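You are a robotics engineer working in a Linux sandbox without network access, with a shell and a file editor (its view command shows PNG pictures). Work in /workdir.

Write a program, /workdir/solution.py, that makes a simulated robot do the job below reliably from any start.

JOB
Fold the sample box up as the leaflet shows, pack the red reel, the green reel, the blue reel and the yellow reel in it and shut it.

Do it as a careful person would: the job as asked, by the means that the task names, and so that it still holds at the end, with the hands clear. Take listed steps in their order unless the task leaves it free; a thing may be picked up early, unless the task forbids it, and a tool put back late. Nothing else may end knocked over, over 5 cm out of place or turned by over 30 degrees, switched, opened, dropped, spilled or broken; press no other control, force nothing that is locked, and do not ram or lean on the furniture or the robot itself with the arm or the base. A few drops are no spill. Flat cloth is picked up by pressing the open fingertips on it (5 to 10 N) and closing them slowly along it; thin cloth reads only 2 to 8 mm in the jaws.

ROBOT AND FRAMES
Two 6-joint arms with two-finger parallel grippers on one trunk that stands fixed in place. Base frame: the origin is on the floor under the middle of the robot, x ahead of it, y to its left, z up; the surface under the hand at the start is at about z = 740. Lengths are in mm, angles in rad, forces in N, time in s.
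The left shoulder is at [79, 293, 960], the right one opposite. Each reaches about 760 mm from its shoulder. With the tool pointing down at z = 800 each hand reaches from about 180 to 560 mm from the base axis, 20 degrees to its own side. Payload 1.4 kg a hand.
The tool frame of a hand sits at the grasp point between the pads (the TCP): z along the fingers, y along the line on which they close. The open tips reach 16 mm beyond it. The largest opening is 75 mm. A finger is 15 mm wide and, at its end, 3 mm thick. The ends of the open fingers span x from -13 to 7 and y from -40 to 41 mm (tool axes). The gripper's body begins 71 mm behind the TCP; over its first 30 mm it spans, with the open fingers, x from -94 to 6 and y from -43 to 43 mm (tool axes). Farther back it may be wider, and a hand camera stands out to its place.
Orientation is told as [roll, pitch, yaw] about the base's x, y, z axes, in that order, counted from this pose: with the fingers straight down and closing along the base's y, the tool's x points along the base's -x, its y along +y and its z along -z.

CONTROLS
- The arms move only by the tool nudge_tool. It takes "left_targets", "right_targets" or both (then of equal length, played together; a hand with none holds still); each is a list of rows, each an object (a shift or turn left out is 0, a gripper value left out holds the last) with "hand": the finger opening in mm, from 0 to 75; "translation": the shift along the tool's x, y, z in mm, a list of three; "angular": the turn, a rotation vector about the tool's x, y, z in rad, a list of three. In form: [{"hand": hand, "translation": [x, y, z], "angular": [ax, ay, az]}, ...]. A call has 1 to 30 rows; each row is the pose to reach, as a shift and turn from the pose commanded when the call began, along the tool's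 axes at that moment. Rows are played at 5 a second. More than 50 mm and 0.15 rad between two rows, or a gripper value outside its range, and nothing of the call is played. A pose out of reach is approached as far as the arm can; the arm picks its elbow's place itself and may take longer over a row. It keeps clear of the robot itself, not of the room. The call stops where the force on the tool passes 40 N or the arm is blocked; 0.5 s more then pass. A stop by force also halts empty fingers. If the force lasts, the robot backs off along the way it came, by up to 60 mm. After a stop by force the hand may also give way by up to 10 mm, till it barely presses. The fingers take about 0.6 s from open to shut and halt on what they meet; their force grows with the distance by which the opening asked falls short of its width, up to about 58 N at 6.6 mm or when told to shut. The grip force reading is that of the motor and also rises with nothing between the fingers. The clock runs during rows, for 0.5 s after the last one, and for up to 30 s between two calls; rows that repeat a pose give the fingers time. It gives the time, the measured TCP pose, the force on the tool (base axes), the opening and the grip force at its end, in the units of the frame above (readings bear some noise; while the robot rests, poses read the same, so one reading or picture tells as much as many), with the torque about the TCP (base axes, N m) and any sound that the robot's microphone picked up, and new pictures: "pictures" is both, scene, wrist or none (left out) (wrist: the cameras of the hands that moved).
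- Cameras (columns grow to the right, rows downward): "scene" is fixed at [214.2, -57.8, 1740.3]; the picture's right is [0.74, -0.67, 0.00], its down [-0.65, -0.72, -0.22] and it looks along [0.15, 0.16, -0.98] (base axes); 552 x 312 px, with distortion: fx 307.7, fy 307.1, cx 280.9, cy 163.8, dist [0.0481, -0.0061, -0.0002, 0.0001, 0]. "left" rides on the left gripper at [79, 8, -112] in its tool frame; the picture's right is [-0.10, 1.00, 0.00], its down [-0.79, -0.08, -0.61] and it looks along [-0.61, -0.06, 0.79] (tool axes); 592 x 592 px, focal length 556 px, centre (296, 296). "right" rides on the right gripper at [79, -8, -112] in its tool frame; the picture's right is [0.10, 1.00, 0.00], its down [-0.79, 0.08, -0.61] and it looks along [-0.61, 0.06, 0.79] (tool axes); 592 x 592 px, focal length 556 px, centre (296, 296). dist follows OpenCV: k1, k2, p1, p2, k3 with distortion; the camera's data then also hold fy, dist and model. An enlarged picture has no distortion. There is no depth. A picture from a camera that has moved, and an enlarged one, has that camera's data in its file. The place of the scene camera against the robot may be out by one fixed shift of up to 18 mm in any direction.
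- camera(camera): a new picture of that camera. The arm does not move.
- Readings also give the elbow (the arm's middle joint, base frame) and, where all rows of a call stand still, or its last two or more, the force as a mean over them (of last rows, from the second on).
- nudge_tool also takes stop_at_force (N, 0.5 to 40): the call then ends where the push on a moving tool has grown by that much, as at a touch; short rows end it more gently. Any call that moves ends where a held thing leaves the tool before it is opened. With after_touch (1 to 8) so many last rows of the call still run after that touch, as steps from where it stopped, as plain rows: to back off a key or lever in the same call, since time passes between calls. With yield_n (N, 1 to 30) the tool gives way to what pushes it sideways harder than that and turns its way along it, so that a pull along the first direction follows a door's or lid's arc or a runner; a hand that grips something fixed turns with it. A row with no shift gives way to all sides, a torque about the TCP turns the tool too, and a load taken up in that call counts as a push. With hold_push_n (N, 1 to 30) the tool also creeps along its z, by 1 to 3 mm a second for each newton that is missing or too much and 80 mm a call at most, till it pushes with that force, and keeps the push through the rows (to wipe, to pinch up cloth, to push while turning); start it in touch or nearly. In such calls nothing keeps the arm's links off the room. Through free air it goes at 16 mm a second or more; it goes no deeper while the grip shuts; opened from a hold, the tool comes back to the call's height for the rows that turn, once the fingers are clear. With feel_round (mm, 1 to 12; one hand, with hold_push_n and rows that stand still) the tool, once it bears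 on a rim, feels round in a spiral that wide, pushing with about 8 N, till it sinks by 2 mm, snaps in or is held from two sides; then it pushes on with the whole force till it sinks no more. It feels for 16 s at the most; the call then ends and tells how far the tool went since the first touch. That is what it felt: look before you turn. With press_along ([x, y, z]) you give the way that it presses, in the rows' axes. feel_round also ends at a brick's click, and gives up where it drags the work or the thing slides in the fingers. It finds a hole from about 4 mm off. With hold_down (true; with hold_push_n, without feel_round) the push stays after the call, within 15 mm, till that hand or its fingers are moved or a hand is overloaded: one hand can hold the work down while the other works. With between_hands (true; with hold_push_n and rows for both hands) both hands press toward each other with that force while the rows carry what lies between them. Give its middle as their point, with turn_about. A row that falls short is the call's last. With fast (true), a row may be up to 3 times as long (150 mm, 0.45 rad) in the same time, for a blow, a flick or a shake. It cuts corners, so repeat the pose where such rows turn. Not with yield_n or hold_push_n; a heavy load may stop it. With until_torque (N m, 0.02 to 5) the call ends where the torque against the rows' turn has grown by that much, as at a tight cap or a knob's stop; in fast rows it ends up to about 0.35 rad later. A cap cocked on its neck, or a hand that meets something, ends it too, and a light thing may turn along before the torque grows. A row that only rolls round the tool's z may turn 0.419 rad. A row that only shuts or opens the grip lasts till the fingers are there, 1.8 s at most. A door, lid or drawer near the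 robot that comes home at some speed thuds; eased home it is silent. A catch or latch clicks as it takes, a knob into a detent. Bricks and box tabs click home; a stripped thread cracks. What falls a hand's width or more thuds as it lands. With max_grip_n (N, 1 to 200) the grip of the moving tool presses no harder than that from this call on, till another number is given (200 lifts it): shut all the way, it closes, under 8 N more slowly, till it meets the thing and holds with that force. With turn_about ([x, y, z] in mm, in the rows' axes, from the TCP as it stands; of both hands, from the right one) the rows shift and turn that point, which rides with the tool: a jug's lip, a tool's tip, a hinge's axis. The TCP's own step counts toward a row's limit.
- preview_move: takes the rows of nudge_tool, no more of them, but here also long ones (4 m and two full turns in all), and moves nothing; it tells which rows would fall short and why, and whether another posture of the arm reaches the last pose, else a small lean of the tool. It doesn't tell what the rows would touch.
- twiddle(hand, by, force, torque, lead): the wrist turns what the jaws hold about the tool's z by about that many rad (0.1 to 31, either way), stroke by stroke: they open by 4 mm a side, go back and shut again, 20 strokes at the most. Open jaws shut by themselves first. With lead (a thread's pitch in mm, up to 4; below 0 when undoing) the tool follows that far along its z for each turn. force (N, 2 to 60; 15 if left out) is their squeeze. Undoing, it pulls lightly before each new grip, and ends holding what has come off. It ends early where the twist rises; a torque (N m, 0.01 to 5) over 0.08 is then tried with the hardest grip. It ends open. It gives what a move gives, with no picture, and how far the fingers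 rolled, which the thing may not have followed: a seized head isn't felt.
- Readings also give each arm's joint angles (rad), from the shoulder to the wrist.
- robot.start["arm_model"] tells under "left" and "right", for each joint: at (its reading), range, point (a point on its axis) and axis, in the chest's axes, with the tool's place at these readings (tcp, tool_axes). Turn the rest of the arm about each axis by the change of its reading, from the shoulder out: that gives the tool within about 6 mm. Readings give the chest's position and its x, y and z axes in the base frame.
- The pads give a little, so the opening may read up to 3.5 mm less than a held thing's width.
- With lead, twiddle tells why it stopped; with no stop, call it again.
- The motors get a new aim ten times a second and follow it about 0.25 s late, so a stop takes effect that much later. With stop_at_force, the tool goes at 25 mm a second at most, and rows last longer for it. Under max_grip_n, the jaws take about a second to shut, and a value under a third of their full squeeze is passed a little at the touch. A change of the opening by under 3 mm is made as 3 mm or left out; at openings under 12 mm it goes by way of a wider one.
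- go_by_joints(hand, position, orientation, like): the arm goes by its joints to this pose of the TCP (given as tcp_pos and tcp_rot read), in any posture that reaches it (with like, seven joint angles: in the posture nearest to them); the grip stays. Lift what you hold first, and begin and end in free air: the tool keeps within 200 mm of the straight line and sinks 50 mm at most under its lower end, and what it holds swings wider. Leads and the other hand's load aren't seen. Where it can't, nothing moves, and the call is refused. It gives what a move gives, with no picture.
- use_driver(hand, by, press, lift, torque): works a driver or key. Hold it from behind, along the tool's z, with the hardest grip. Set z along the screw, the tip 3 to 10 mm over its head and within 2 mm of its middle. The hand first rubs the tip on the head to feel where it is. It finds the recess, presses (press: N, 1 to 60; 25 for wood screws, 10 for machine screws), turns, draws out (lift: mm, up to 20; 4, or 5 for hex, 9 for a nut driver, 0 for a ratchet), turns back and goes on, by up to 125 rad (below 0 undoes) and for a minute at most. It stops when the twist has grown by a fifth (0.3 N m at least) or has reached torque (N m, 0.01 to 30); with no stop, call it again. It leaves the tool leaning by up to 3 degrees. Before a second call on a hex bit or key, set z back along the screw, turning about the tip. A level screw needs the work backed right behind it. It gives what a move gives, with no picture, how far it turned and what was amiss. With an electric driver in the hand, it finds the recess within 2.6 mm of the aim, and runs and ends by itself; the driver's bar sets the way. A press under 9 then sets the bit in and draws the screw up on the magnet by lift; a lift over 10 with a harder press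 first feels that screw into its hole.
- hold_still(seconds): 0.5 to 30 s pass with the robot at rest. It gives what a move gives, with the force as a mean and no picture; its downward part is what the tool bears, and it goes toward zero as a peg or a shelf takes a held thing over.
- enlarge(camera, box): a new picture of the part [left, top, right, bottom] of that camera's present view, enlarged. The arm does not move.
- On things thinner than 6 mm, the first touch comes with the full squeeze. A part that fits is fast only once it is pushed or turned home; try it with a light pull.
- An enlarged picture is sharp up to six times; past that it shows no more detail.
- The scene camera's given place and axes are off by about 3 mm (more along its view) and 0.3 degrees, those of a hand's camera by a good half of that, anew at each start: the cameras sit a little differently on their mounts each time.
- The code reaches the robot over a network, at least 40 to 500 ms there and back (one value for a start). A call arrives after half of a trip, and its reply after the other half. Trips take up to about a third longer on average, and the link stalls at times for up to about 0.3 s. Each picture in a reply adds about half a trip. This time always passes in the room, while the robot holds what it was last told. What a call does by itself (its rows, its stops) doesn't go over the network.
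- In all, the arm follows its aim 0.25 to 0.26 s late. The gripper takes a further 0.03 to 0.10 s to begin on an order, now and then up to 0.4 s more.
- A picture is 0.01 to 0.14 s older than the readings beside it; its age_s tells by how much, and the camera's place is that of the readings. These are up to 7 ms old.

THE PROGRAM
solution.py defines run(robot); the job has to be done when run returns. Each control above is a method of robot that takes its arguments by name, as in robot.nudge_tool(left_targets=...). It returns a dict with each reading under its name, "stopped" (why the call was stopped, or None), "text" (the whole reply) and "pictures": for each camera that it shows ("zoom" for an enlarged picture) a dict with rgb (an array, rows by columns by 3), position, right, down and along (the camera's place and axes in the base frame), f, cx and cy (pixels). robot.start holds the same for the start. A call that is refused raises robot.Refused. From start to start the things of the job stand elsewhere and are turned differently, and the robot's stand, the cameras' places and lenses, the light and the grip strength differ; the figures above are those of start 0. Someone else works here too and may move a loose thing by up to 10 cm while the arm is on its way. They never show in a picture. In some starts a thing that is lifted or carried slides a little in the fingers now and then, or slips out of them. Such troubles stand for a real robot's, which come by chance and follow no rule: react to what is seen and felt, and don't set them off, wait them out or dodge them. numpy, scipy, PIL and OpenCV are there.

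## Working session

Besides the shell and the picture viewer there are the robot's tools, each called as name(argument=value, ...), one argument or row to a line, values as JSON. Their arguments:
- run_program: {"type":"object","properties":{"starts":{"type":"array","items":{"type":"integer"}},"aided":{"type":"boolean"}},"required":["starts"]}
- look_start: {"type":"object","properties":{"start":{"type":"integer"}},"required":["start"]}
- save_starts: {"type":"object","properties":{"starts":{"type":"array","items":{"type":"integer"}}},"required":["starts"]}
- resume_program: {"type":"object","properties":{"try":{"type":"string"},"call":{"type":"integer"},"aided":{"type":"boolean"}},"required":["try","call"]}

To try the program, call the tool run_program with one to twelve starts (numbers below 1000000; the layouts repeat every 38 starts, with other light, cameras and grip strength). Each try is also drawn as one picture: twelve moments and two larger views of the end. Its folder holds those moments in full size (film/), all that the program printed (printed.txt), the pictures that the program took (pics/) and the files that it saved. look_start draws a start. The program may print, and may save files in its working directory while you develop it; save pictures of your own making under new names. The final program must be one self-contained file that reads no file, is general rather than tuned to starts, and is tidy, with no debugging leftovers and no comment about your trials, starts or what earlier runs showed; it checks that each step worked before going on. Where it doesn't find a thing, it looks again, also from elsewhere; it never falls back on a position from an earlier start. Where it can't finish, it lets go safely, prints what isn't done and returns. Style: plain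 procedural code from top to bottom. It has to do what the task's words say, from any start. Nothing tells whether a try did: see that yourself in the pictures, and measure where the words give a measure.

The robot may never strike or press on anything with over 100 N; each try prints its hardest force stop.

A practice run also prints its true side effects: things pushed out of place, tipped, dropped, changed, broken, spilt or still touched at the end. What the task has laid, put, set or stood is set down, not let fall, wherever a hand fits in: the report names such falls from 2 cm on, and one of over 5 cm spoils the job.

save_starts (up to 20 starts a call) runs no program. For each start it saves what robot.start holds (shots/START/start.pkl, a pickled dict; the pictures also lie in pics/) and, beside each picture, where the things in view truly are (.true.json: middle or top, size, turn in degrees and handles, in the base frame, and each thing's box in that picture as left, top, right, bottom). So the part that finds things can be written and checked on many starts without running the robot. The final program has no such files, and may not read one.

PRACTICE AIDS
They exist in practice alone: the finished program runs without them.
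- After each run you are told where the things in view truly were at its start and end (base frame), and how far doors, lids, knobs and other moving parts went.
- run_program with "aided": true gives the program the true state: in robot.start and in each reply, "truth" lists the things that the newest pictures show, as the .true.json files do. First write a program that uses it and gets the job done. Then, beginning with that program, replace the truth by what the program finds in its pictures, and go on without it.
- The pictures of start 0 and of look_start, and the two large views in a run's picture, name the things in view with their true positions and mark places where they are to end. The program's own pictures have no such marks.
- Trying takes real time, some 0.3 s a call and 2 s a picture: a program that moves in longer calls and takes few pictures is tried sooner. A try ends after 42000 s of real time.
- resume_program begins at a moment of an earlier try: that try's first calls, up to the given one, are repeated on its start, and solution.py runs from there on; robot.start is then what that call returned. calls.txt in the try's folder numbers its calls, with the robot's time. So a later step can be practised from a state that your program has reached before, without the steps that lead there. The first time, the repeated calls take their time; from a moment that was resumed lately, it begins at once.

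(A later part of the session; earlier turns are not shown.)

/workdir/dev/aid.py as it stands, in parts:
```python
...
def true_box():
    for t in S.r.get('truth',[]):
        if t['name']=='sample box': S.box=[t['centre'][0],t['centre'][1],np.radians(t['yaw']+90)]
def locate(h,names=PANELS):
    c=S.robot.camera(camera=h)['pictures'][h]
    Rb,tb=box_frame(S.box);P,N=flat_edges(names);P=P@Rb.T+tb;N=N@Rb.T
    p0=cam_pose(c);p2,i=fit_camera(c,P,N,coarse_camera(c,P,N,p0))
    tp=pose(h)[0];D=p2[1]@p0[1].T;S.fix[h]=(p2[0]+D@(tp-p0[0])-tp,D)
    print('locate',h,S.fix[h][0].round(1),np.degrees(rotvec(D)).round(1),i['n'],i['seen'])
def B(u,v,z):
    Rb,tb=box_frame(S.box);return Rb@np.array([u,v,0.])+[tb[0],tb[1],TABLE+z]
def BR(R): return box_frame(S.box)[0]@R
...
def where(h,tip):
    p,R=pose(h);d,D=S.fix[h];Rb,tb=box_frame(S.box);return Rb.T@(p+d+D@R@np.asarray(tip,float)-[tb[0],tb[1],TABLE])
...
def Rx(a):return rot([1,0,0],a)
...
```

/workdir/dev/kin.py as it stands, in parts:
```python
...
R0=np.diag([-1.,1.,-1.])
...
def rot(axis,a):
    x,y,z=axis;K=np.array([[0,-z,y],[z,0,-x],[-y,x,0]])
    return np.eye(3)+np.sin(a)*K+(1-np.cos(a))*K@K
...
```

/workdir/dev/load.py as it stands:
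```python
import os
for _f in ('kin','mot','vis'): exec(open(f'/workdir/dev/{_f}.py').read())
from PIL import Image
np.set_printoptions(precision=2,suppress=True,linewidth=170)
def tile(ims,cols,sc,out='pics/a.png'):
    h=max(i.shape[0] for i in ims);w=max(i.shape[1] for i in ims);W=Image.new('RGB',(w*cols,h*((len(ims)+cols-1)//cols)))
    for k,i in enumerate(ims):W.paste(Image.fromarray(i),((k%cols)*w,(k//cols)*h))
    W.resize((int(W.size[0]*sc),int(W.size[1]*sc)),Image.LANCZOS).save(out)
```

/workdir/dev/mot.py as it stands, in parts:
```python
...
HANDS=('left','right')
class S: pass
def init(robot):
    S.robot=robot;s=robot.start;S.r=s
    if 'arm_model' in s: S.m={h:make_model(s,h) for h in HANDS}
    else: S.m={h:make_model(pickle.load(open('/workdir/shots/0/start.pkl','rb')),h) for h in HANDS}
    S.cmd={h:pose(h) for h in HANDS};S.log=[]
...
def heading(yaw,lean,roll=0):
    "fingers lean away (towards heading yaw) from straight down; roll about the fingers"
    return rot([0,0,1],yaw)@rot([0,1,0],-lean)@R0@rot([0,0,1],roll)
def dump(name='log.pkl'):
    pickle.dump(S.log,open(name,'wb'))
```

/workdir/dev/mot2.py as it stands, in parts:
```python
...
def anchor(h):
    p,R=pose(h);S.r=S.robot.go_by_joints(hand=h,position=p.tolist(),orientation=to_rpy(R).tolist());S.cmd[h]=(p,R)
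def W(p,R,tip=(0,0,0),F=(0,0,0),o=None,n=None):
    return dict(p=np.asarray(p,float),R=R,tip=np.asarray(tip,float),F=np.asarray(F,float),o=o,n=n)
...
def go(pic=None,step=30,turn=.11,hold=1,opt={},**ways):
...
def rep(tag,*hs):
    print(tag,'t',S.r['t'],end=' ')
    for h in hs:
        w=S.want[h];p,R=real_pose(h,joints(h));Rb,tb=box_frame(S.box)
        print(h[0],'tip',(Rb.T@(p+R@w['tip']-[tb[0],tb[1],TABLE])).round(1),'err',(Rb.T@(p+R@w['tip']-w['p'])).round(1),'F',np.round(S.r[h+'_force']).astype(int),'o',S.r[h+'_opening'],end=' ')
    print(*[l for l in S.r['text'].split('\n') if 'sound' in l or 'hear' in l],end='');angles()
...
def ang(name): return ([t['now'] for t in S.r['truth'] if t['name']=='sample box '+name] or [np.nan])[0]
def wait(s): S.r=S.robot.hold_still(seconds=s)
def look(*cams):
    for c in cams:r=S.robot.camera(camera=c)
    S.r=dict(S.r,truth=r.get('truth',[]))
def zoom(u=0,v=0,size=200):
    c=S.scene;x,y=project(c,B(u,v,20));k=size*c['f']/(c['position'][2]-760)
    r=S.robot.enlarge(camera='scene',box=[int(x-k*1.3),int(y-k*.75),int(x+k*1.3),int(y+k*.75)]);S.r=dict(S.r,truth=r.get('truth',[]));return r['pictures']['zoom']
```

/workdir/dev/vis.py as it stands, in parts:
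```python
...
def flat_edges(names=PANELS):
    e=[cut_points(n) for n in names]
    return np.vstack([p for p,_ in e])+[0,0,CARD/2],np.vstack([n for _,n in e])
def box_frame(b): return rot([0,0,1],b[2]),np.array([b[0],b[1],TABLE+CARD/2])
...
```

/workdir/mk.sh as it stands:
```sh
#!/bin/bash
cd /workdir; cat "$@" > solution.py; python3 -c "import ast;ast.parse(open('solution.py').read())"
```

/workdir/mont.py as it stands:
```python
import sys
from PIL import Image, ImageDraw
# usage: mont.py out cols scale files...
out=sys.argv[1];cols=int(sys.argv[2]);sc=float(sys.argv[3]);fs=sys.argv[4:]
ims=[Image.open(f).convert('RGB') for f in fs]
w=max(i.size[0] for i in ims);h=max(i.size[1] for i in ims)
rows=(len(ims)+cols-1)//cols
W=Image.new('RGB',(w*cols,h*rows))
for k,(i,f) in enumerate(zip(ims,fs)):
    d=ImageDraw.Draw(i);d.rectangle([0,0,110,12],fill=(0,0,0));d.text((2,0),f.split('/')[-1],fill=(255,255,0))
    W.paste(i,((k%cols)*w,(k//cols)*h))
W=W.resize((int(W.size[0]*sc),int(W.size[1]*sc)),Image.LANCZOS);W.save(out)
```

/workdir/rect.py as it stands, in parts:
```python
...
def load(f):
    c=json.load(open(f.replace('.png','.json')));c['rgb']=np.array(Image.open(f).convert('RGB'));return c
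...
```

View /workdir/pics/a.png

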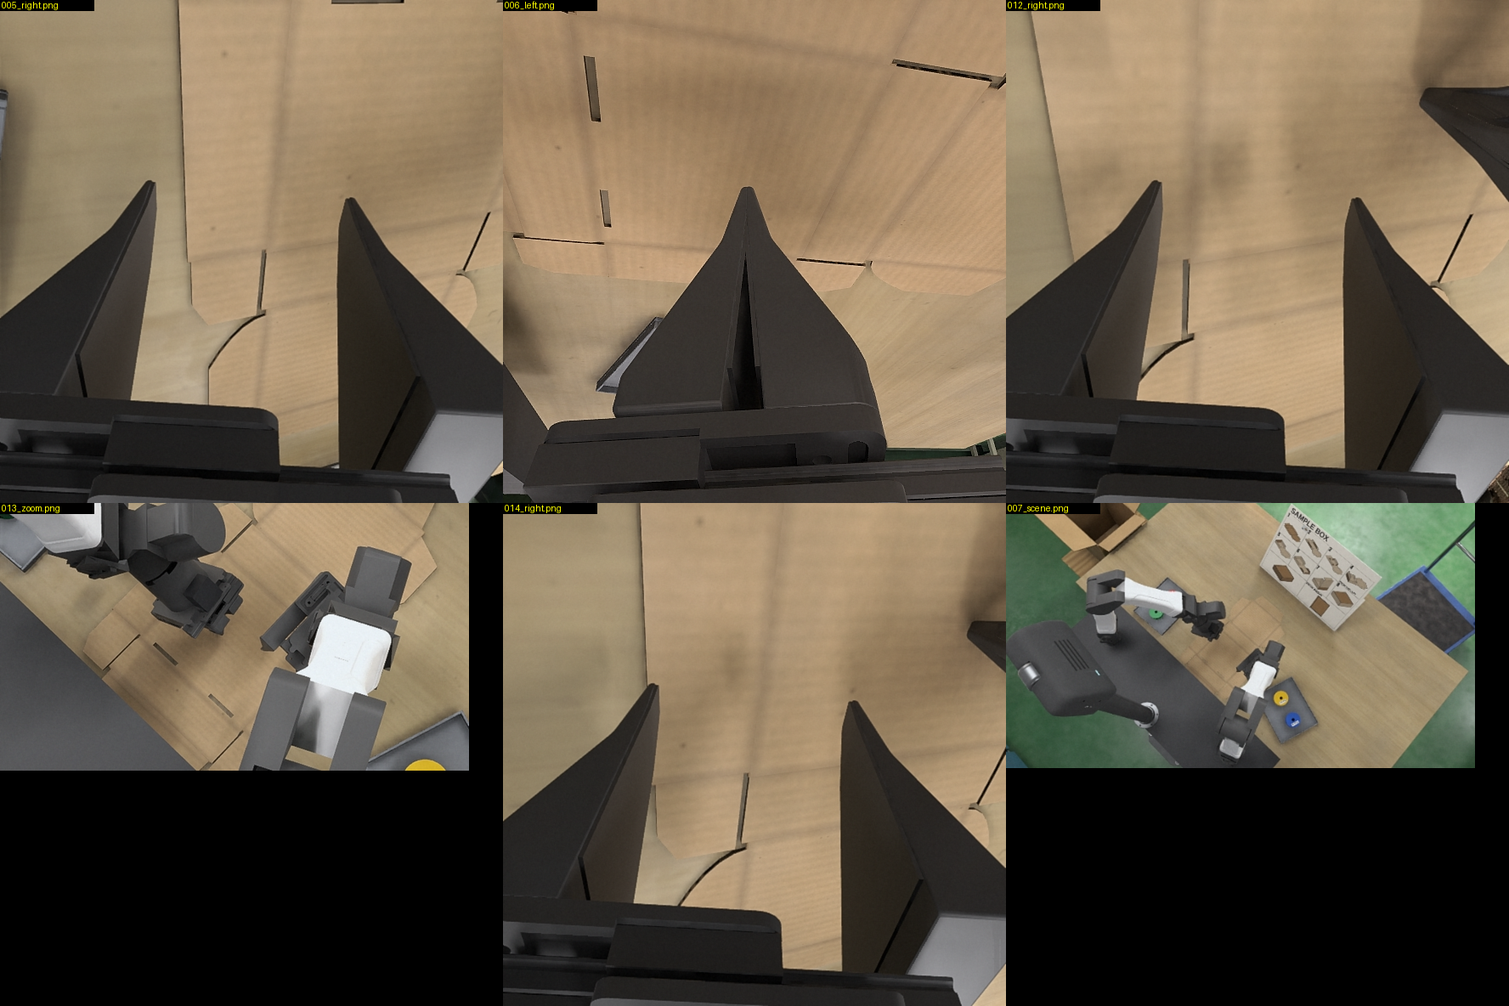

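```bash
cd /workdir && cat > dev/e6.py <<'E'
def run(robot):
    init(robot);true_box();S.scene=robot.start['pictures']['scene']
    for h in HANDS:anchor(h)
    go(left=W(B(0,280,200),BR(heading(-.3,.0)),o=0),right=W(B(-20,-110,70),BR(Rx(.1)@R0),o=74))
    locate('right');look('scene')
    def TI(o):return (2,o/2+1.5,16)
    def TO(o):return (2,-o/2-1.5,16)
    RR=lambda f:BR(Rx(f)@R0)
    for bias,F,sq in((.0,12,10),(.03,14,12),(-.03,14,12)):
        true_box();print('try',bias,F,sq)
        go(right=W(B(0,-134,12),RR(.06+bias),TO(74),o=74))
        go(right=[W(B(0,-134,0),RR(.06+bias),TO(74)),W(B(0,-134,0),RR(.06+bias),TO(74),(0,0,-3))],step=6);rep('outer','right')
        go(right=W(B(0,-95.5,1.4),RR(.036+bias),(2,0,16),(0,0,-F)));rep('both','right')
        o=74-sq
        go(right=W(B(0,-95.5,1.4),RR(.036+bias),(2,0,16),(0,0,-F),o=o,n=3),hold=2);rep('closed','right');print(S.r['right_grasp_force'])
        robot.enlarge(camera='right',box=[60,140,532,340]);look('scene')
        d=o+1.5-46.6
        def at(a):
            a=np.radians(a);y=d+46.6*np.cos(a);z=46.6*np.sin(a)-1.4;c=np.hypot(y,z)-1.5-np.degrees(a)*.08
            return W(B(0,-81.5+d-np.degrees(a)*.08,2.8),RR(bias-np.arctan2(z,y)),TI(c),(0,0,-F*.7),o=c,n=1)
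        go(right=[at(a) for a in(3,7,12)]);rep('12','right');print(S.r['right_grasp_force'])
        if ang('right side')>4:
            go(right=[at(a) for a in(18,24,30,36,42,48)]);rep('48','right');print(S.r['right_grasp_force']);zoom();look('right','scene')
            w=S.want['right'];go(right=W(w['p']+[0,0,30],w['R'],w['tip'],o=74));rep('off','right')
            wait(5);rep('wait','right')
            break
        w=S.want['right'];go(right=W(w['p']+[0,0,15],w['R'],w['tip']))
    dump()
E
./mk.sh dev/kin.py dev/mot.py dev/vis.py dev/aid.py dev/mot2.py dev/e6.py
```

```text
(no output)
```

run_program(
  starts=[7],
  aided=true,
)

```text
start 7: the program ran to its end; ended at 31 s after 29 calls; force stops 0; side effects: none; picture: runs/015_start7/film.png
truly, at the start (base frame, mm): sample box middle [306.0, -21.0, 741.0], turned -90.0 degrees; reel middle [336.0, 304.0, 754.0], turned 93.0 degrees; sample box inside top [307.0, -21.0, 743.0], turned -90.0 degrees; reel middle [246.0, 299.0, 754.0], turned 93.0 degrees; reel middle [303.0, -382.0, 754.0], turned -19.0 degrees; reel middle [332.0, -297.0, 754.0], turned -19.0 degrees; sample box left side middle [305.0, 85.0, 741.0], turned to -0.0 degrees (shut 90.0, open 0.0); sample box right back ear middle [401.0, -126.0, 741.0], turned to 0.0 degrees (shut 90.0, open 0.0); sample box right side middle [306.0, -126.0, 741.0], turned to -0.0 degrees (shut 90.0, open 0.0); sample box left back ear middle [400.0, 85.0, 741.0], turned to 0.0 degrees (shut 90.0, open 0.0); sample box left front ear middle [207.0, 84.0, 741.0], turned to -0.0 degrees (shut 90.0, open 0.0); sample box back wall middle [401.0, -20.0, 741.0], turned to -0.0 degrees (shut 90.0, open 0.0); sample box right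 lid wing middle [495.0, -115.0, 741.0], turned to 0.0 degrees (shut 90.0, open 0.0); sample box right front ear middle [209.0, -127.0, 741.0], turned to -0.0 degrees (shut 90.0, open 0.0); sample box front wall middle [210.0, -21.0, 741.0], turned to -0.0 degrees (shut 90.0, open 0.0); second sample tray middle [318.0, -340.0, 746.0], turned -19.0 degrees
truly, at the end (base frame, mm): sample box middle [306.0, -22.0, 742.0], turned -89.0 degrees; reel middle [336.0, 304.0, 754.0], turned 93.0 degrees; sample box inside top [307.0, -22.0, 743.0], turned -89.0 degrees; reel middle [246.0, 299.0, 754.0], turned 93.0 degrees; reel middle [303.0, -382.0, 754.0], turned -19.0 degrees; reel middle [332.0, -297.0, 754.0], turned -19.0 degrees; sample box right side middle [307.0, -128.0, 742.0], turned to 0.0 degrees (shut 90.0, open 0.0); sample box right back ear middle [402.0, -126.0, 742.0], turned to 0.0 degrees (shut 90.0, open 0.0); sample box back wall middle [402.0, -21.0, 742.0], turned to 0.0 degrees (shut 90.0, open 0.0); sample box front wall middle [210.0, -23.0, 742.0], turned to 0.0 degrees (shut 90.0, open 0.0); sample box wall top middle [183.0, -24.0, 742.0], turned to -0.0 degrees (shut 90.0, open 0.0); sample box inner wall middle [156.0, -24.0, 742.0], turned to -0.0 degrees (shut 90.0, open 0.0); sample box right lid wing middle [496.0, -114.0, 742.0], turned to 0.0 degrees (shut 90.0, open 0.0); first sample tray middle [291.0, 301.0, 746.0], turned 93.0 degrees; sample box left side middle [304.0, 84.0, 742.0], turned to 0.0 degrees (shut 90.0, open 0.0); sample box lid middle [492.0, -19.0, 742.0], turned to -0.0 degrees (shut 90.0, open 0.0)
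truly, parts that move: sample box left side turns from 90 (shut) to 0 (open) degrees: -0 at the start, -0 to -0 on the way, 0 at the end; sample box right back ear turns from 90 (shut) to 0 (open) degrees: 0 at the start, 0 to 0 on the way, 0 at the end; sample box right side turns from 90 (shut) to 0 (open) degrees: -0 at the start, -0 to 1.6 on the way, 0 at the end; sample box left back ear turns from 90 (shut) to 0 (open) degrees: 0 at the start, 0 to 0 on the way, 0 at the end; sample box left front ear turns from 90 (shut) to 0 (open) degrees: -0 at the start, -0 to -0 on the way, -0 at the end; sample box back wall turns from 90 (shut) to 0 (open) degrees: -0 at the start, -0 to -0 on the way, 0 at the end; sample box right lid wing turns from 90 (shut) to 0 (open) degrees: 0 at the start, 0 to 0 on the way, 0 at the end; sample box right front ear turns from 90 (shut) to 0 (open) degrees: -0 at the start, -0 to -0 on the way, 0 at the end
locate right [-0.4 -0.3 -0.2] [-1.8 -0.6 -3.1] 144 156
try 0.0 12 10
outer t 7.4 r tip [   1.2 -133.2    0.8] err [1.2 0.8 0.8] F [2 2 8] o 74.9   | box=[306.0, -21.0, 741.0],-90.0,t0
both t 8.5 r tip [  1.7 -95.8   1.4] err [ 1.7 -0.3  0. ] F [-2  0 13] o 74.9   | box=[306.0, -21.0, 741.0],-90.0,t0
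closed t 10.2 r tip [  1.5 -96.5   1.4] err [ 1.5 -1.   0. ] F [-1 -2 13] o 65.4   | box=[305.0, -22.0, 741.0],-89.0,t0
6.7
12 t 12.2 r tip [  1.  -64.1   2.8] err [ 1.  -0.6 -0. ] F [-2 -3  9] o 62.3   | box=[306.0, -21.0, 741.0],-89.0,t0 rs=1
0.1
try 0.03 14 12
outer t 16.0 r tip [  -0.9 -134.8    0.6] err [-0.9 -0.8  0.6] F [0 1 8] o 74.1   | box=[306.0, -21.0, 742.0],-89.0,t0 rs=1
both t 17.1 r tip [ -0.5 -97.3   2.2] err [-0.5 -1.8  0.8] F [-2 -1 14] o 73.7   | box=[306.0, -21.0, 742.0],-89.0,t0 rs=1
closed t 18.8 r tip [  -0.4 -100.8    1.2] err [-0.4 -5.3 -0.2] F [-2 -2 14] o 61.9   | box=[305.0, -23.0, 741.0],-89.0,t0 rs=1
2.5
12 t 20.7 r tip [ -0.8 -67.6   2.8] err [-0.8 -2.1 -0. ] F [-2 -3 10] o 61.6   | box=[305.0, -23.0, 741.0],-89.0,t0 rs=1
0.1
try -0.03 14 12
outer t 24.6 r tip [   0.3 -134.     1. ] err [ 0.3 -0.   1. ] F [0 1 7] o 73.7   | box=[305.0, -23.0, 742.0],-89.0,t0 rs=1
both t 25.8 r tip [ -0.4 -95.8   1.5] err [-0.4 -0.3  0.1] F [-3 -3 15] o 73.7   | box=[305.0, -23.0, 741.0],-89.0,t0 rs=1
closed t 27.4 r tip [ -0.5 -95.5   1.7] err [-0.5 -0.   0.3] F [-1 -4 15] o 63.8   | box=[306.0, -22.0, 741.0],-89.0,t0 rs=2
8.9
12 t 29.4 r tip [  0.2 -63.7   3. ] err [0.2 1.9 0.2] F [-2 -2 10] o 60.8   | box=[306.0, -22.0, 741.0],-89.0,t0
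0.0
```

```bash
cd /workdir && python3 mont.py pics/a.png 1 1.6 runs/015_start7/pics/*zoom.png
```

```text
(no output)
```

View /workdir/pics/a.png

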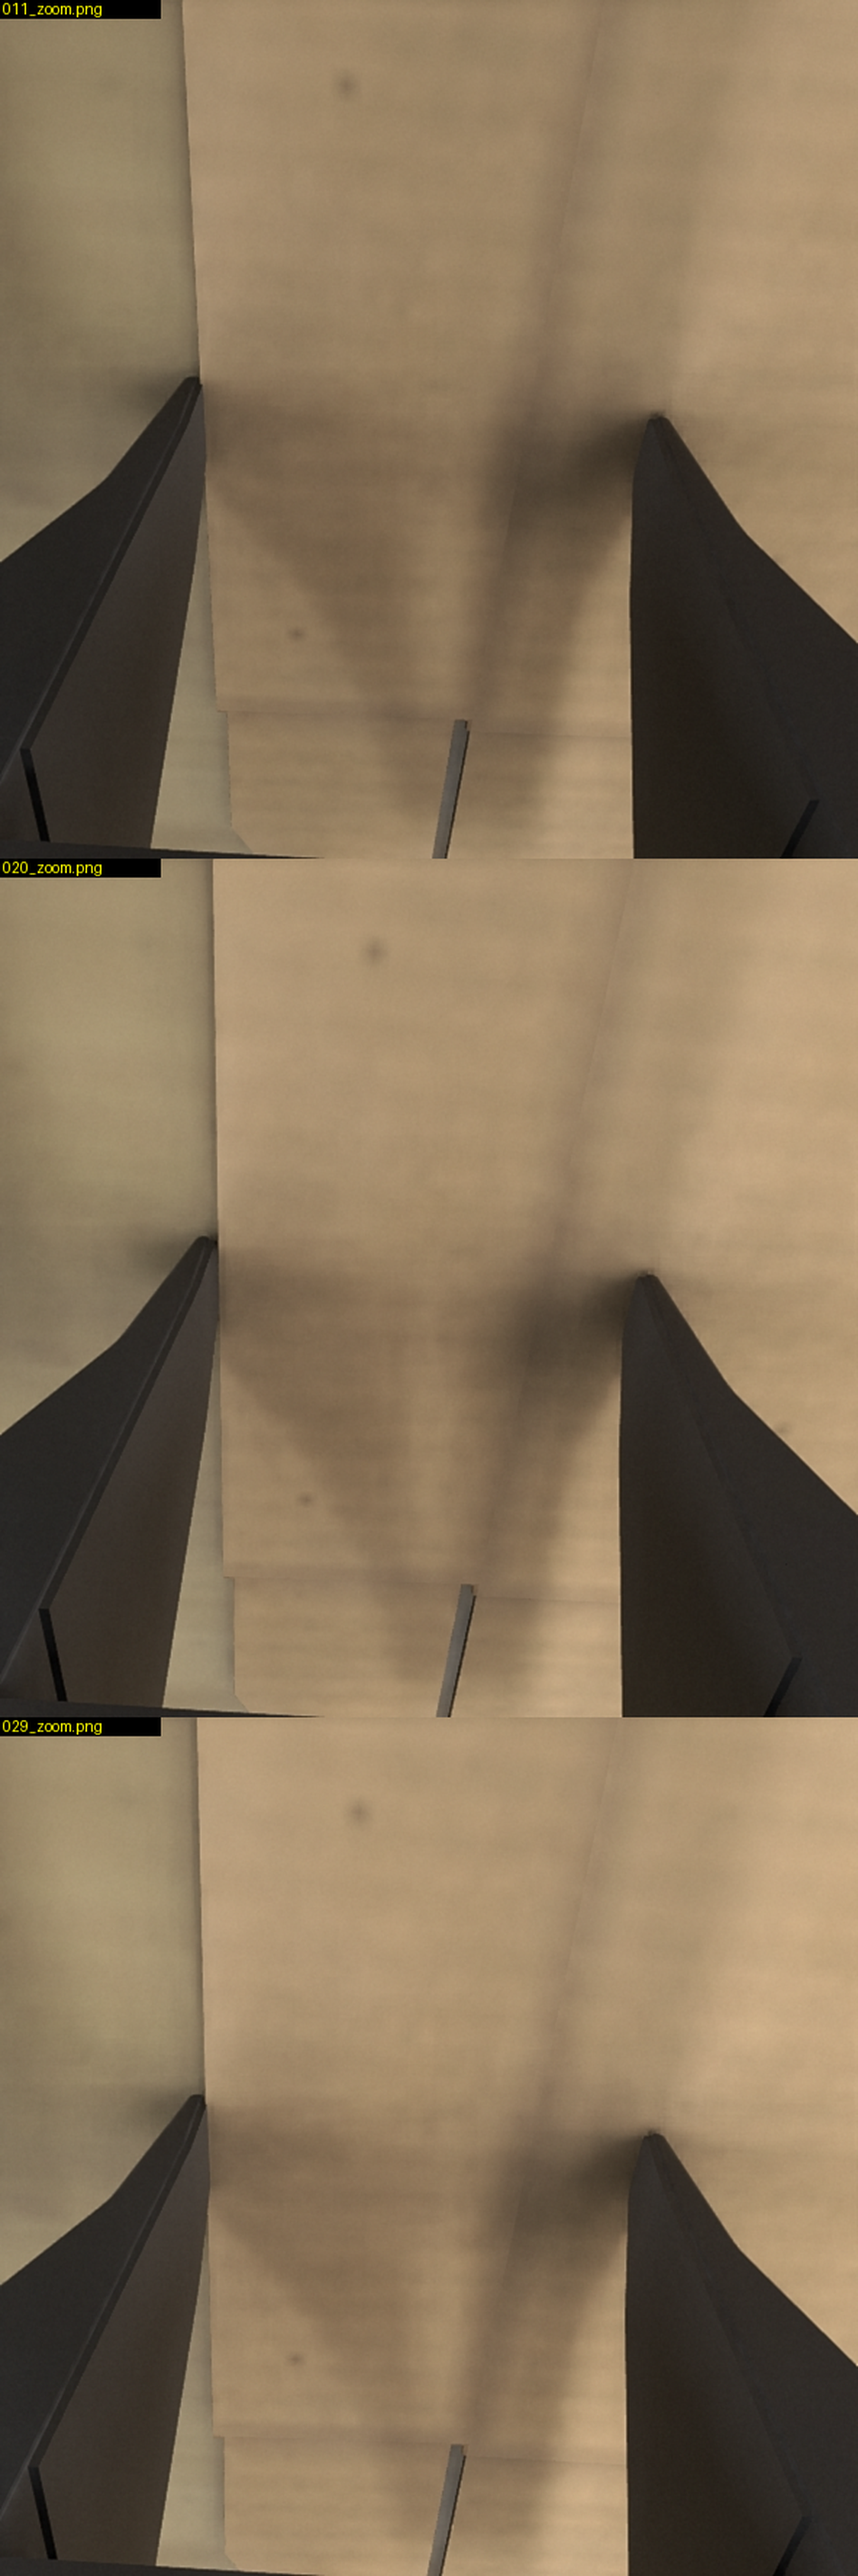

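```bash
cd /workdir && cat > dev/e6.py <<'E'
def run(robot):
    init(robot);true_box();S.scene=robot.start['pictures']['scene']
    for h in HANDS:anchor(h)
    go(left=W(B(0,280,200),BR(heading(-.3,.0)),o=0),right=W(B(-20,-110,70),BR(Rx(.1)@R0),o=74))
    locate('right');look('scene')
    def TI(o):return (2,o/2+1.5,16)
    def TO(o):return (2,-o/2-1.5,16)
    RR=lambda f:BR(Rx(f)@R0)
    def say(t):print(t,S.r['t'],'o',S.r['right_opening'],'g',S.r['right_grasp_force'],'F',S.r['right_force'],'a',ang('right side'),'outer',where('right',TO(S.r['right_opening'])).round(1),'inner',where('right',TI(S.r['right_opening'])).round(1))
    for bias,F,G,steps in((-.01,18,7,(3,7,12)),(-.01,26,14,(3,7,12)),(-.01,26,14,(12,))):
        true_box();print('try',bias,F,G)
        go(right=W(B(0,-133,12),RR(.06+bias),TO(74),o=74),opt=dict(max_grip_n=G))
        go(right=[W(B(0,-133,0),RR(.06+bias),TO(74)),W(B(0,-133,0),RR(.06+bias),TO(74),(0,0,-3))],step=6)
        go(right=W(B(0,-94.5,1.4),RR(.036+bias),(2,0,16),(0,0,-F)));say('both')
        go(right=W(B(0,-92.5,1.4),RR(.036+bias),(2,0,16),(0,0,-F),o=68,n=2));say('near')
        S.want['right']['o']=0
        go(right=W(B(0,-92.5,1.4),RR(.036+bias),(2,0,16),(0,0,-F),o=0,n=1),hold=1);say('closed')
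        o=S.r['right_opening']
        if o<52:
            go(right=W(B(0,-92.5,15),RR(.036+bias),(2,0,16),o=74));continue
        d=o+1.5-46.6
        def at(a):
            a=np.radians(a);y=d+46.6*np.cos(a);z=46.6*np.sin(a)-1.4;c=np.hypot(y,z)-1.5
            return W(B(0,-81.5+d,2.8),RR(bias-np.arctan2(z,y)),TI(c),(0,0,-F*.8),o=0,n=1)
        for a in steps:
            go(right=at(a),hold=0);say(a)
        if ang('right side')>4:
            go(right=[at(a) for a in(18,24,30,36,42,48)]);say(48);zoom();look('right','scene')
            w=S.want['right'];go(right=W(w['p']+[0,0,30],w['R'],w['tip'],o=74));say('off')
            wait(5);say('wait')
            break
        w=S.want['right'];go(right=W(w['p']+[0,0,15],w['R'],w['tip'],o=74))
    dump()
E
./mk.sh dev/kin.py dev/mot.py dev/vis.py dev/aid.py dev/mot2.py dev/e6.py
```

```text
(no output)
```

run_program(
  starts=[7],
  aided=true,
)

```text
start 7: the program ran to its end; ended at 29 s after 19 calls; force stops 0; side effects: none; picture: runs/016_start7/film.png
truly, at the start (base frame, mm): sample box middle [306.0, -21.0, 741.0], turned -90.0 degrees; reel middle [336.0, 304.0, 754.0], turned 93.0 degrees; sample box inside top [307.0, -21.0, 743.0], turned -90.0 degrees; reel middle [246.0, 299.0, 754.0], turned 93.0 degrees; reel middle [303.0, -382.0, 754.0], turned -19.0 degrees; reel middle [332.0, -297.0, 754.0], turned -19.0 degrees; sample box left side middle [305.0, 85.0, 741.0], turned to -0.0 degrees (shut 90.0, open 0.0); sample box right back ear middle [401.0, -126.0, 741.0], turned to 0.0 degrees (shut 90.0, open 0.0); sample box right side middle [306.0, -126.0, 741.0], turned to -0.0 degrees (shut 90.0, open 0.0); sample box left back ear middle [400.0, 85.0, 741.0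], turned to 0.0 degrees (shut 90.0, open 0.0); sample box left front ear middle [207.0, 84.0, 741.0], turned to -0.0 degrees (shut 90.0, open 0.0); sample box back wall middle [401.0, -20.0, 741.0], turned to -0.0 degrees (shut 90.0, open 0.0); sample box right lid wing middle [495.0, -115.0, 741.0], turned to 0.0 degrees (shut 90.0, open 0.0); sample box right front ear middle [209.0, -127.0, 741.0], turned to -0.0 degrees (shut 90.0, open 0.0); sample box front wall middle [210.0, -21.0, 741.0], turned to -0.0 degrees (shut 90.0, open 0.0); second sample tray middle [318.0, -340.0, 746.0], turned -19.0 degrees
truly, at the end (base frame, mm): sample box middle [306.0, -25.0, 742.0], turned -89.0 degrees; reel middle [336.0, 304.0, 754.0], turned 93.0 degrees; sample box inside top [308.0, -25.0, 743.0], turned -89.0 degrees; reel middle [246.0, 299.0, 754.0], turned 93.0 degrees; reel middle [303.0, -382.0, 754.0], turned -19.0 degrees; reel middle [332.0, -297.0, 754.0], turned -19.0 degrees; sample box right side middle [308.0, -131.0, 742.0], turned to 0.0 degrees (shut 90.0, open 0.0); sample box right back ear middle [403.0, -129.0, 742.0], turned to 0.0 degrees (shut 90.0, open 0.0); sample box back wall middle [402.0, -24.0, 742.0], turned to 0.0 degrees (shut 90.0, open 0.0); sample box front wall middle [210.0, -27.0, 742.0], turned to 0.0 degrees (shut 90.0, open 0.0); sample box wall top middle [183.0, -27.0, 742.0], turned to -0.0 degrees (shut 90.0, open 0.0); sample box inner wall middle [156.0, -27.0, 742.0], turned to -0.0 degrees (shut 90.0, open 0.0); sample box left side middle [304.0, 81.0, 742.0], turned to 0.0 degrees (shut 90.0, open 0.0); sample box right lid wing middle [497.0, -117.0, 742.0], turned to 0.0 degrees (shut 90.0, open 0.0); first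 sample tray middle [291.0, 301.0, 746.0], turned 93.0 degrees; sample box lid middle [492.0, -22.0, 742.0], turned to -0.0 degrees (shut 90.0, open 0.0)
truly, parts that move: sample box left side turns from 90 (shut) to 0 (open) degrees: -0 at the start, -0 to -0 on the way, 0 at the end; sample box right back ear turns from 90 (shut) to 0 (open) degrees: 0 at the start, 0 to 0 on the way, 0 at the end; sample box right side turns from 90 (shut) to 0 (open) degrees: -0 at the start, -0 to 11.6 on the way, 0 at the end; sample box left back ear turns from 90 (shut) to 0 (open) degrees: 0 at the start, 0 to 0 on the way, 0 at the end; sample box left front ear turns from 90 (shut) to 0 (open) degrees: -0 at the start, -0 to -0 on the way, -0 at the end; sample box back wall turns from 90 (shut) to 0 (open) degrees: -0 at the start, -0 to -0 on the way, 0 at the end; sample box right lid wing turns from 90 (shut) to 0 (open) degrees: 0 at the start, 0 to 0 on the way, 0 at the end; sample box right front ear turns from 90 (shut) to 0 (open) degrees: -0 at the start, -0 to -0 on the way, 0 at the end
locate right [-0.4 -0.3 -0.2] [-1.8 -0.6 -3.1] 144 156
try -0.01 18 7
both 8.8 o 74.9 g 0.1 F [-0.6, -0.9, 17.1] a 0.0 outer [   1.2 -133.8    0.2] inner [  1.3 -55.9   1.4]
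near 10.0 o 70.7 g 6.4 F [-2.3, -3.3, 17.3] a 0.0 outer [ 1.100e+00 -1.313e+02  1.000e-01] inner [  1.3 -57.6   1.5]
closed 15.9 o 70.7 g 6.6 F [-2.3, -2.8, 19.1] a -0.0 outer [ 1.200e+00 -1.313e+02  1.000e-01] inner [  1.4 -57.6   1.5]
3 16.8 o 70.7 g 6.0 F [-2.9, -3.6, 14.6] a 3.6 outer [   0.9 -131.4    3.7] inner [  1.2 -57.7   1.7]
7 17.7 o 70.3 g 5.7 F [-2.1, -3.4, 14.8] a 7.4 outer [   0.9 -130.7    7.1] inner [  1.1 -57.6   2. ]
12 19.1 o 67.6 g 7.3 F [-2.1, -3.7, 14.5] a 11.6 outer [   0.9 -129.2   12. ] inner [  1.2 -59.3   2.7]
48 21.1 o 39.1 g 0.1 F [-0.1, 1.9, 10.8] a 0.0 outer [  1.4 -99.1  26. ] inner [  2.  -62.6   4.9]
off 23.2 o 73.7 g 0.2 F [-0.2, 0.5, -2.3] a 0.0 outer [  -0.2 -121.4   72.3] inner [ -0.1 -56.2  31.9]
wait 28.9 o 73.7 g 0.1 F [0.7, 0.9, -1.7] a 0.0 outer [  -0.  -121.    72.6] inner [  0.1 -55.7  32.2]
```

```bash
cd /workdir && cat > dev/e6.py <<'E'
def run(robot):
    init(robot);true_box();S.scene=robot.start['pictures']['scene']
    for h in HANDS:anchor(h)
    go(left=W(B(0,280,200),BR(heading(-.3,.0)),o=0),right=W(B(-20,-110,70),BR(Rx(.1)@R0),o=74))
    locate('right');look('scene')
    def TI(o):return (2,o/2+1.5,16)
    def TO(o):return (2,-o/2-1.5,16)
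    RR=lambda f:BR(Rx(f)@R0)
    def say(t):print(t,S.r['t'],'o',S.r['right_opening'],'g',S.r['right_grasp_force'],'F',np.round(S.r['right_force']),'a',ang('right side'),'outer',where('right',TO(S.r['right_opening'])).round(1).tolist(),'inner',where('right',TI(S.r['right_opening'])).round(1).tolist())
    for bias,F,G in((-.01,28,12),(-.01,28,9),(-.01,30,16)):
        true_box();print('try',bias,F,G)
        go(right=W(B(0,-133,12),RR(.06+bias),TO(74),o=74),opt=dict(max_grip_n=G))
        go(right=[W(B(0,-133,0),RR(.06+bias),TO(74)),W(B(0,-133,0),RR(.06+bias),TO(74),(0,0,-3))],step=6)
        go(right=W(B(0,-94.5,1.4),RR(.036+bias),(2,0,16),(0,0,-14)))
        S.want['right']['o']=0
        go(right=W(B(0,-92.5,1.4),RR(.036+bias),(2,0,16),(0,0,-F),o=0,n=4),hold=1);say('closed')
        o=S.r['right_opening']
        if o<52:
            go(right=W(B(0,-92.5,15),RR(.036+bias),(2,0,16),o=74));continue
        d=o+1.5-46.6
        def at(a):
            a=np.radians(a);y=d+46.6*np.cos(a);z=46.6*np.sin(a)-1.4;c=np.hypot(y,z)-1.5
            return W(B(0,-81.5+d,2.8),RR(bias-np.arctan2(z,y)),TI(c),(0,0,-F),o=0,n=1)
        for a in (6,12,18,24,30,37,45,53,61):
            go(right=at(a),hold=0);say(a)
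            if ang('right side')<a/2:break
        else:
            zoom();look('right','scene')
        w=S.want['right'];go(right=W(w['p']+[0,0,25],w['R'],w['tip'],o=74));say('off')
        if ang('right side')>4:
            wait(5);say('wait')
            break
    dump()
E
./mk.sh dev/kin.py dev/mot.py dev/vis.py dev/aid.py dev/mot2.py dev/e6.py
```

```text
(no output)
```

run_program(
  starts=[7],
  aided=true,
)

```text
start 7: the program ran to its end; ended at 29 s after 23 calls; force stops 0; side effects: none; picture: runs/017_start7/film.png
truly, at the start (base frame, mm): sample box middle [306.0, -21.0, 741.0], turned -90.0 degrees; reel middle [336.0, 304.0, 754.0], turned 93.0 degrees; sample box inside top [307.0, -21.0, 743.0], turned -90.0 degrees; reel middle [246.0, 299.0, 754.0], turned 93.0 degrees; reel middle [303.0, -382.0, 754.0], turned -19.0 degrees; reel middle [332.0, -297.0, 754.0], turned -19.0 degrees; sample box left side middle [305.0, 85.0, 741.0], turned to -0.0 degrees (shut 90.0, open 0.0); sample box right back ear middle [401.0, -126.0, 741.0], turned to 0.0 degrees (shut 90.0, open 0.0); sample box right side middle [306.0, -126.0, 741.0], turned to -0.0 degrees (shut 90.0, open 0.0); sample box left back ear middle [400.0, 85.0, 741.0], turned to 0.0 degrees (shut 90.0, open 0.0); sample box left front ear middle [207.0, 84.0, 741.0], turned to -0.0 degrees (shut 90.0, open 0.0); sample box back wall middle [401.0, -20.0, 741.0], turned to -0.0 degrees (shut 90.0, open 0.0); sample box right lid wing middle [495.0, -115.0, 741.0], turned to 0.0 degrees (shut 90.0, open 0.0); sample box right front ear middle [209.0, -127.0, 741.0], turned to -0.0 degrees (shut 90.0, open 0.0); sample box front wall middle [210.0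, -21.0, 741.0], turned to -0.0 degrees (shut 90.0, open 0.0); second sample tray middle [318.0, -340.0, 746.0], turned -19.0 degrees
truly, at the end (base frame, mm): sample box middle [307.0, -14.0, 742.0], turned -90.0 degrees; reel middle [336.0, 304.0, 754.0], turned 93.0 degrees; sample box inside top [309.0, -14.0, 743.0], turned -90.0 degrees; reel middle [246.0, 299.0, 754.0], turned 93.0 degrees; reel middle [303.0, -382.0, 754.0], turned -19.0 degrees; reel middle [332.0, -297.0, 754.0], turned -19.0 degrees; sample box right side middle [307.0, -116.0, 753.0], turned to 28.2 degrees (shut 90.0, open 0.0); sample box right back ear middle [402.0, -116.0, 753.0], turned to 0.0 degrees (shut 90.0, open 0.0); sample box back wall middle [403.0, -14.0, 742.0], turned to 0.0 degrees (shut 90.0, open 0.0); sample box front wall middle [211.0, -13.0, 742.0], turned to 0.1 degrees (shut 90.0, open 0.0); sample box wall top middle [184.0, -13.0, 742.0], turned to 0.0 degrees (shut 90.0, open 0.0); sample box inner wall middle [157.0, -13.0, 742.0], turned to 0.0 degrees (shut 90.0, open 0.0); sample box right lid wing middle [496.0, -109.0, 742.0], turned to 0.0 degrees (shut 90.0, open 0.0); sample box left side middle [307.0, 92.0, 742.0], turned to 0.0 degrees (shut 90.0, open 0.0); first sample tray middle [291.0, 301.0, 746.0], turned 93.0 degrees; sample box lid middle [493.0, -14.0, 742.0], turned to -0.0 degrees (shut 90.0, open 0.0)
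truly, parts that move: sample box left side turns from 90 (shut) to 0 (open) degrees: -0 at the start, -0 to -0 on the way, 0 at the end; sample box right back ear turns from 90 (shut) to 0 (open) degrees: 0 at the start, 0 to 0 on the way, 0 at the end; sample box right side turns from 90 (shut) to 0 (open) degrees: -0 at the start, -0 to 58.4 on the way, 28.2 at the end; sample box left back ear turns from 90 (shut) to 0 (open) degrees: 0 at the start, 0 to 0 on the way, 0 at the end; sample box left front ear turns from 90 (shut) to 0 (open) degrees: -0 at the start, -0 to -0 on the way, -0 at the end; sample box back wall turns from 90 (shut) to 0 (open) degrees: -0 at the start, -0 to -0 on the way, 0 at the end; sample box right lid wing turns from 90 (shut) to 0 (open) degrees: 0 at the start, 0 to 0 on the way, 0 at the end; sample box right front ear turns from 90 (shut) to 0 (open) degrees: -0 at the start, -0 to -0 on the way, 0 at the end
locate right [-0.6 -0.5 -0.4] [-1.7 -0.6 -3.1] 148 157
try -0.01 28 12
closed 10.2 o 69.9 g 14.8 F [-3. -4. 28.] a 0.1 outer [0.4, -130.8, -0.4] inner [0.4, -57.9, 0.8]
6 11.3 o 69.5 g 14.3 F [-1. -3. 28.] a 6.5 outer [0.2, -131.2, 5.3] inner [0.1, -58.9, 0.8]
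12 12.2 o 69.5 g 12.3 F [-1. -4. 28.] a 11.9 outer [-0.1, -130.3, 10.1] inner [-0.1, -58.3, 1.2]
18 13.1 o 68.8 g 8.5 F [-2. -3. 27.] a 17.6 outer [0.1, -128.7, 14.8] inner [0.0, -58.2, 1.4]
24 14.4 o 68.0 g 14.6 F [-1. -3. 29.] a 24.5 outer [-0.2, -126.4, 20.8] inner [-0.2, -57.9, 2.0]
30 15.4 o 67.3 g 10.2 F [-1. -5. 29.] a 30.1 outer [-0.1, -123.9, 25.0] inner [-0.0, -57.4, 2.0]
37 16.8 o 65.0 g 11.1 F [-1. -1. 28.] a 37.2 outer [-0.4, -120.1, 30.1] inner [-0.5, -58.1, 2.3]
45 18.2 o 62.7 g 8.4 F [-1. -2. 28.] a 44.5 outer [-0.8, -115.5, 34.9] inner [-0.8, -58.3, 2.5]
53 19.6 o 60.4 g 8.5 F [-3. -4. 28.] a 51.7 outer [-1.3, -110.3, 38.8] inner [-1.4, -58.3, 2.6]
61 20.9 o 58.1 g 7.2 F [-3. -2. 29.] a 58.4 outer [-1.8, -105.0, 42.1] inner [-2.0, -58.2, 2.8]
off 23.4 o 74.5 g 0.0 F [ 3.  4. -3.] a 28.2 outer [2.5, -112.8, 74.5] inner [2.3, -54.5, 23.4]
wait 29.1 o 74.5 g 0.0 F [ 1.  1. -1.] a 28.2 outer [2.4, -112.4, 74.5] inner [2.1, -54.0, 23.6]
```

```bash
cd /workdir && cat > dev/t8.py <<'E'
exec(open('/workdir/dev/load.py').read())
import json,glob
im=Image.new('RGB',(1500,1200),'white');from PIL import ImageDraw
d=ImageDraw.Draw(im)
for s in range(20):
    T={}
    for f in glob.glob(f'shots/{s}/pics/*.true.json'):
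        j=json.load(open(f))
        for t in (j if isinstance(j,list) else j['things']): T[t['name']+(str(t['centre']) if t['name']=='reel' else '')]=t
    b=T['sample box'];ox,oy=(s%5)*300+150,(s//5)*300+270
    P=lambda p:(ox-p[1]*.27,oy-p[0]*.27)
    Rb,tb=box_frame([*b['centre'][:2],np.radians(b['yaw']+90)])
    for p in flat_edges()[0]@Rb.T+tb:d.point(P(p),fill='brown')
    for n,t in T.items():
        if 'tray' in n:
            R=rot([0,0,1],np.radians(t['yaw']));d.polygon([P(np.array(t['centre'])+R@[a*80,c*100,0]) for a,c in((1,1),(1,-1),(-1,-1),(-1,1))],outline='gray')
        if n.startswith('reel'):x,y=P(t['centre']);d.ellipse([x-7,y-7,x+7,y+7],outline='blue')
    for y in(300,-300):x,yy=P((60,y));d.ellipse([x-4,yy-4,x+4,yy+4],fill='black');d.arc([x-130,yy-130,x+130,yy+130],180,360,fill='green')
    d.line([P((0,0)),P((800,0))],fill=(220,220,220));d.text((ox-140,oy-260),f"{s}: {b['centre'][:2]} {b['yaw']+90}",fill='black')
im.save('pics/a.png')
E
python3 dev/t8.py
```

```text
(no output)
```

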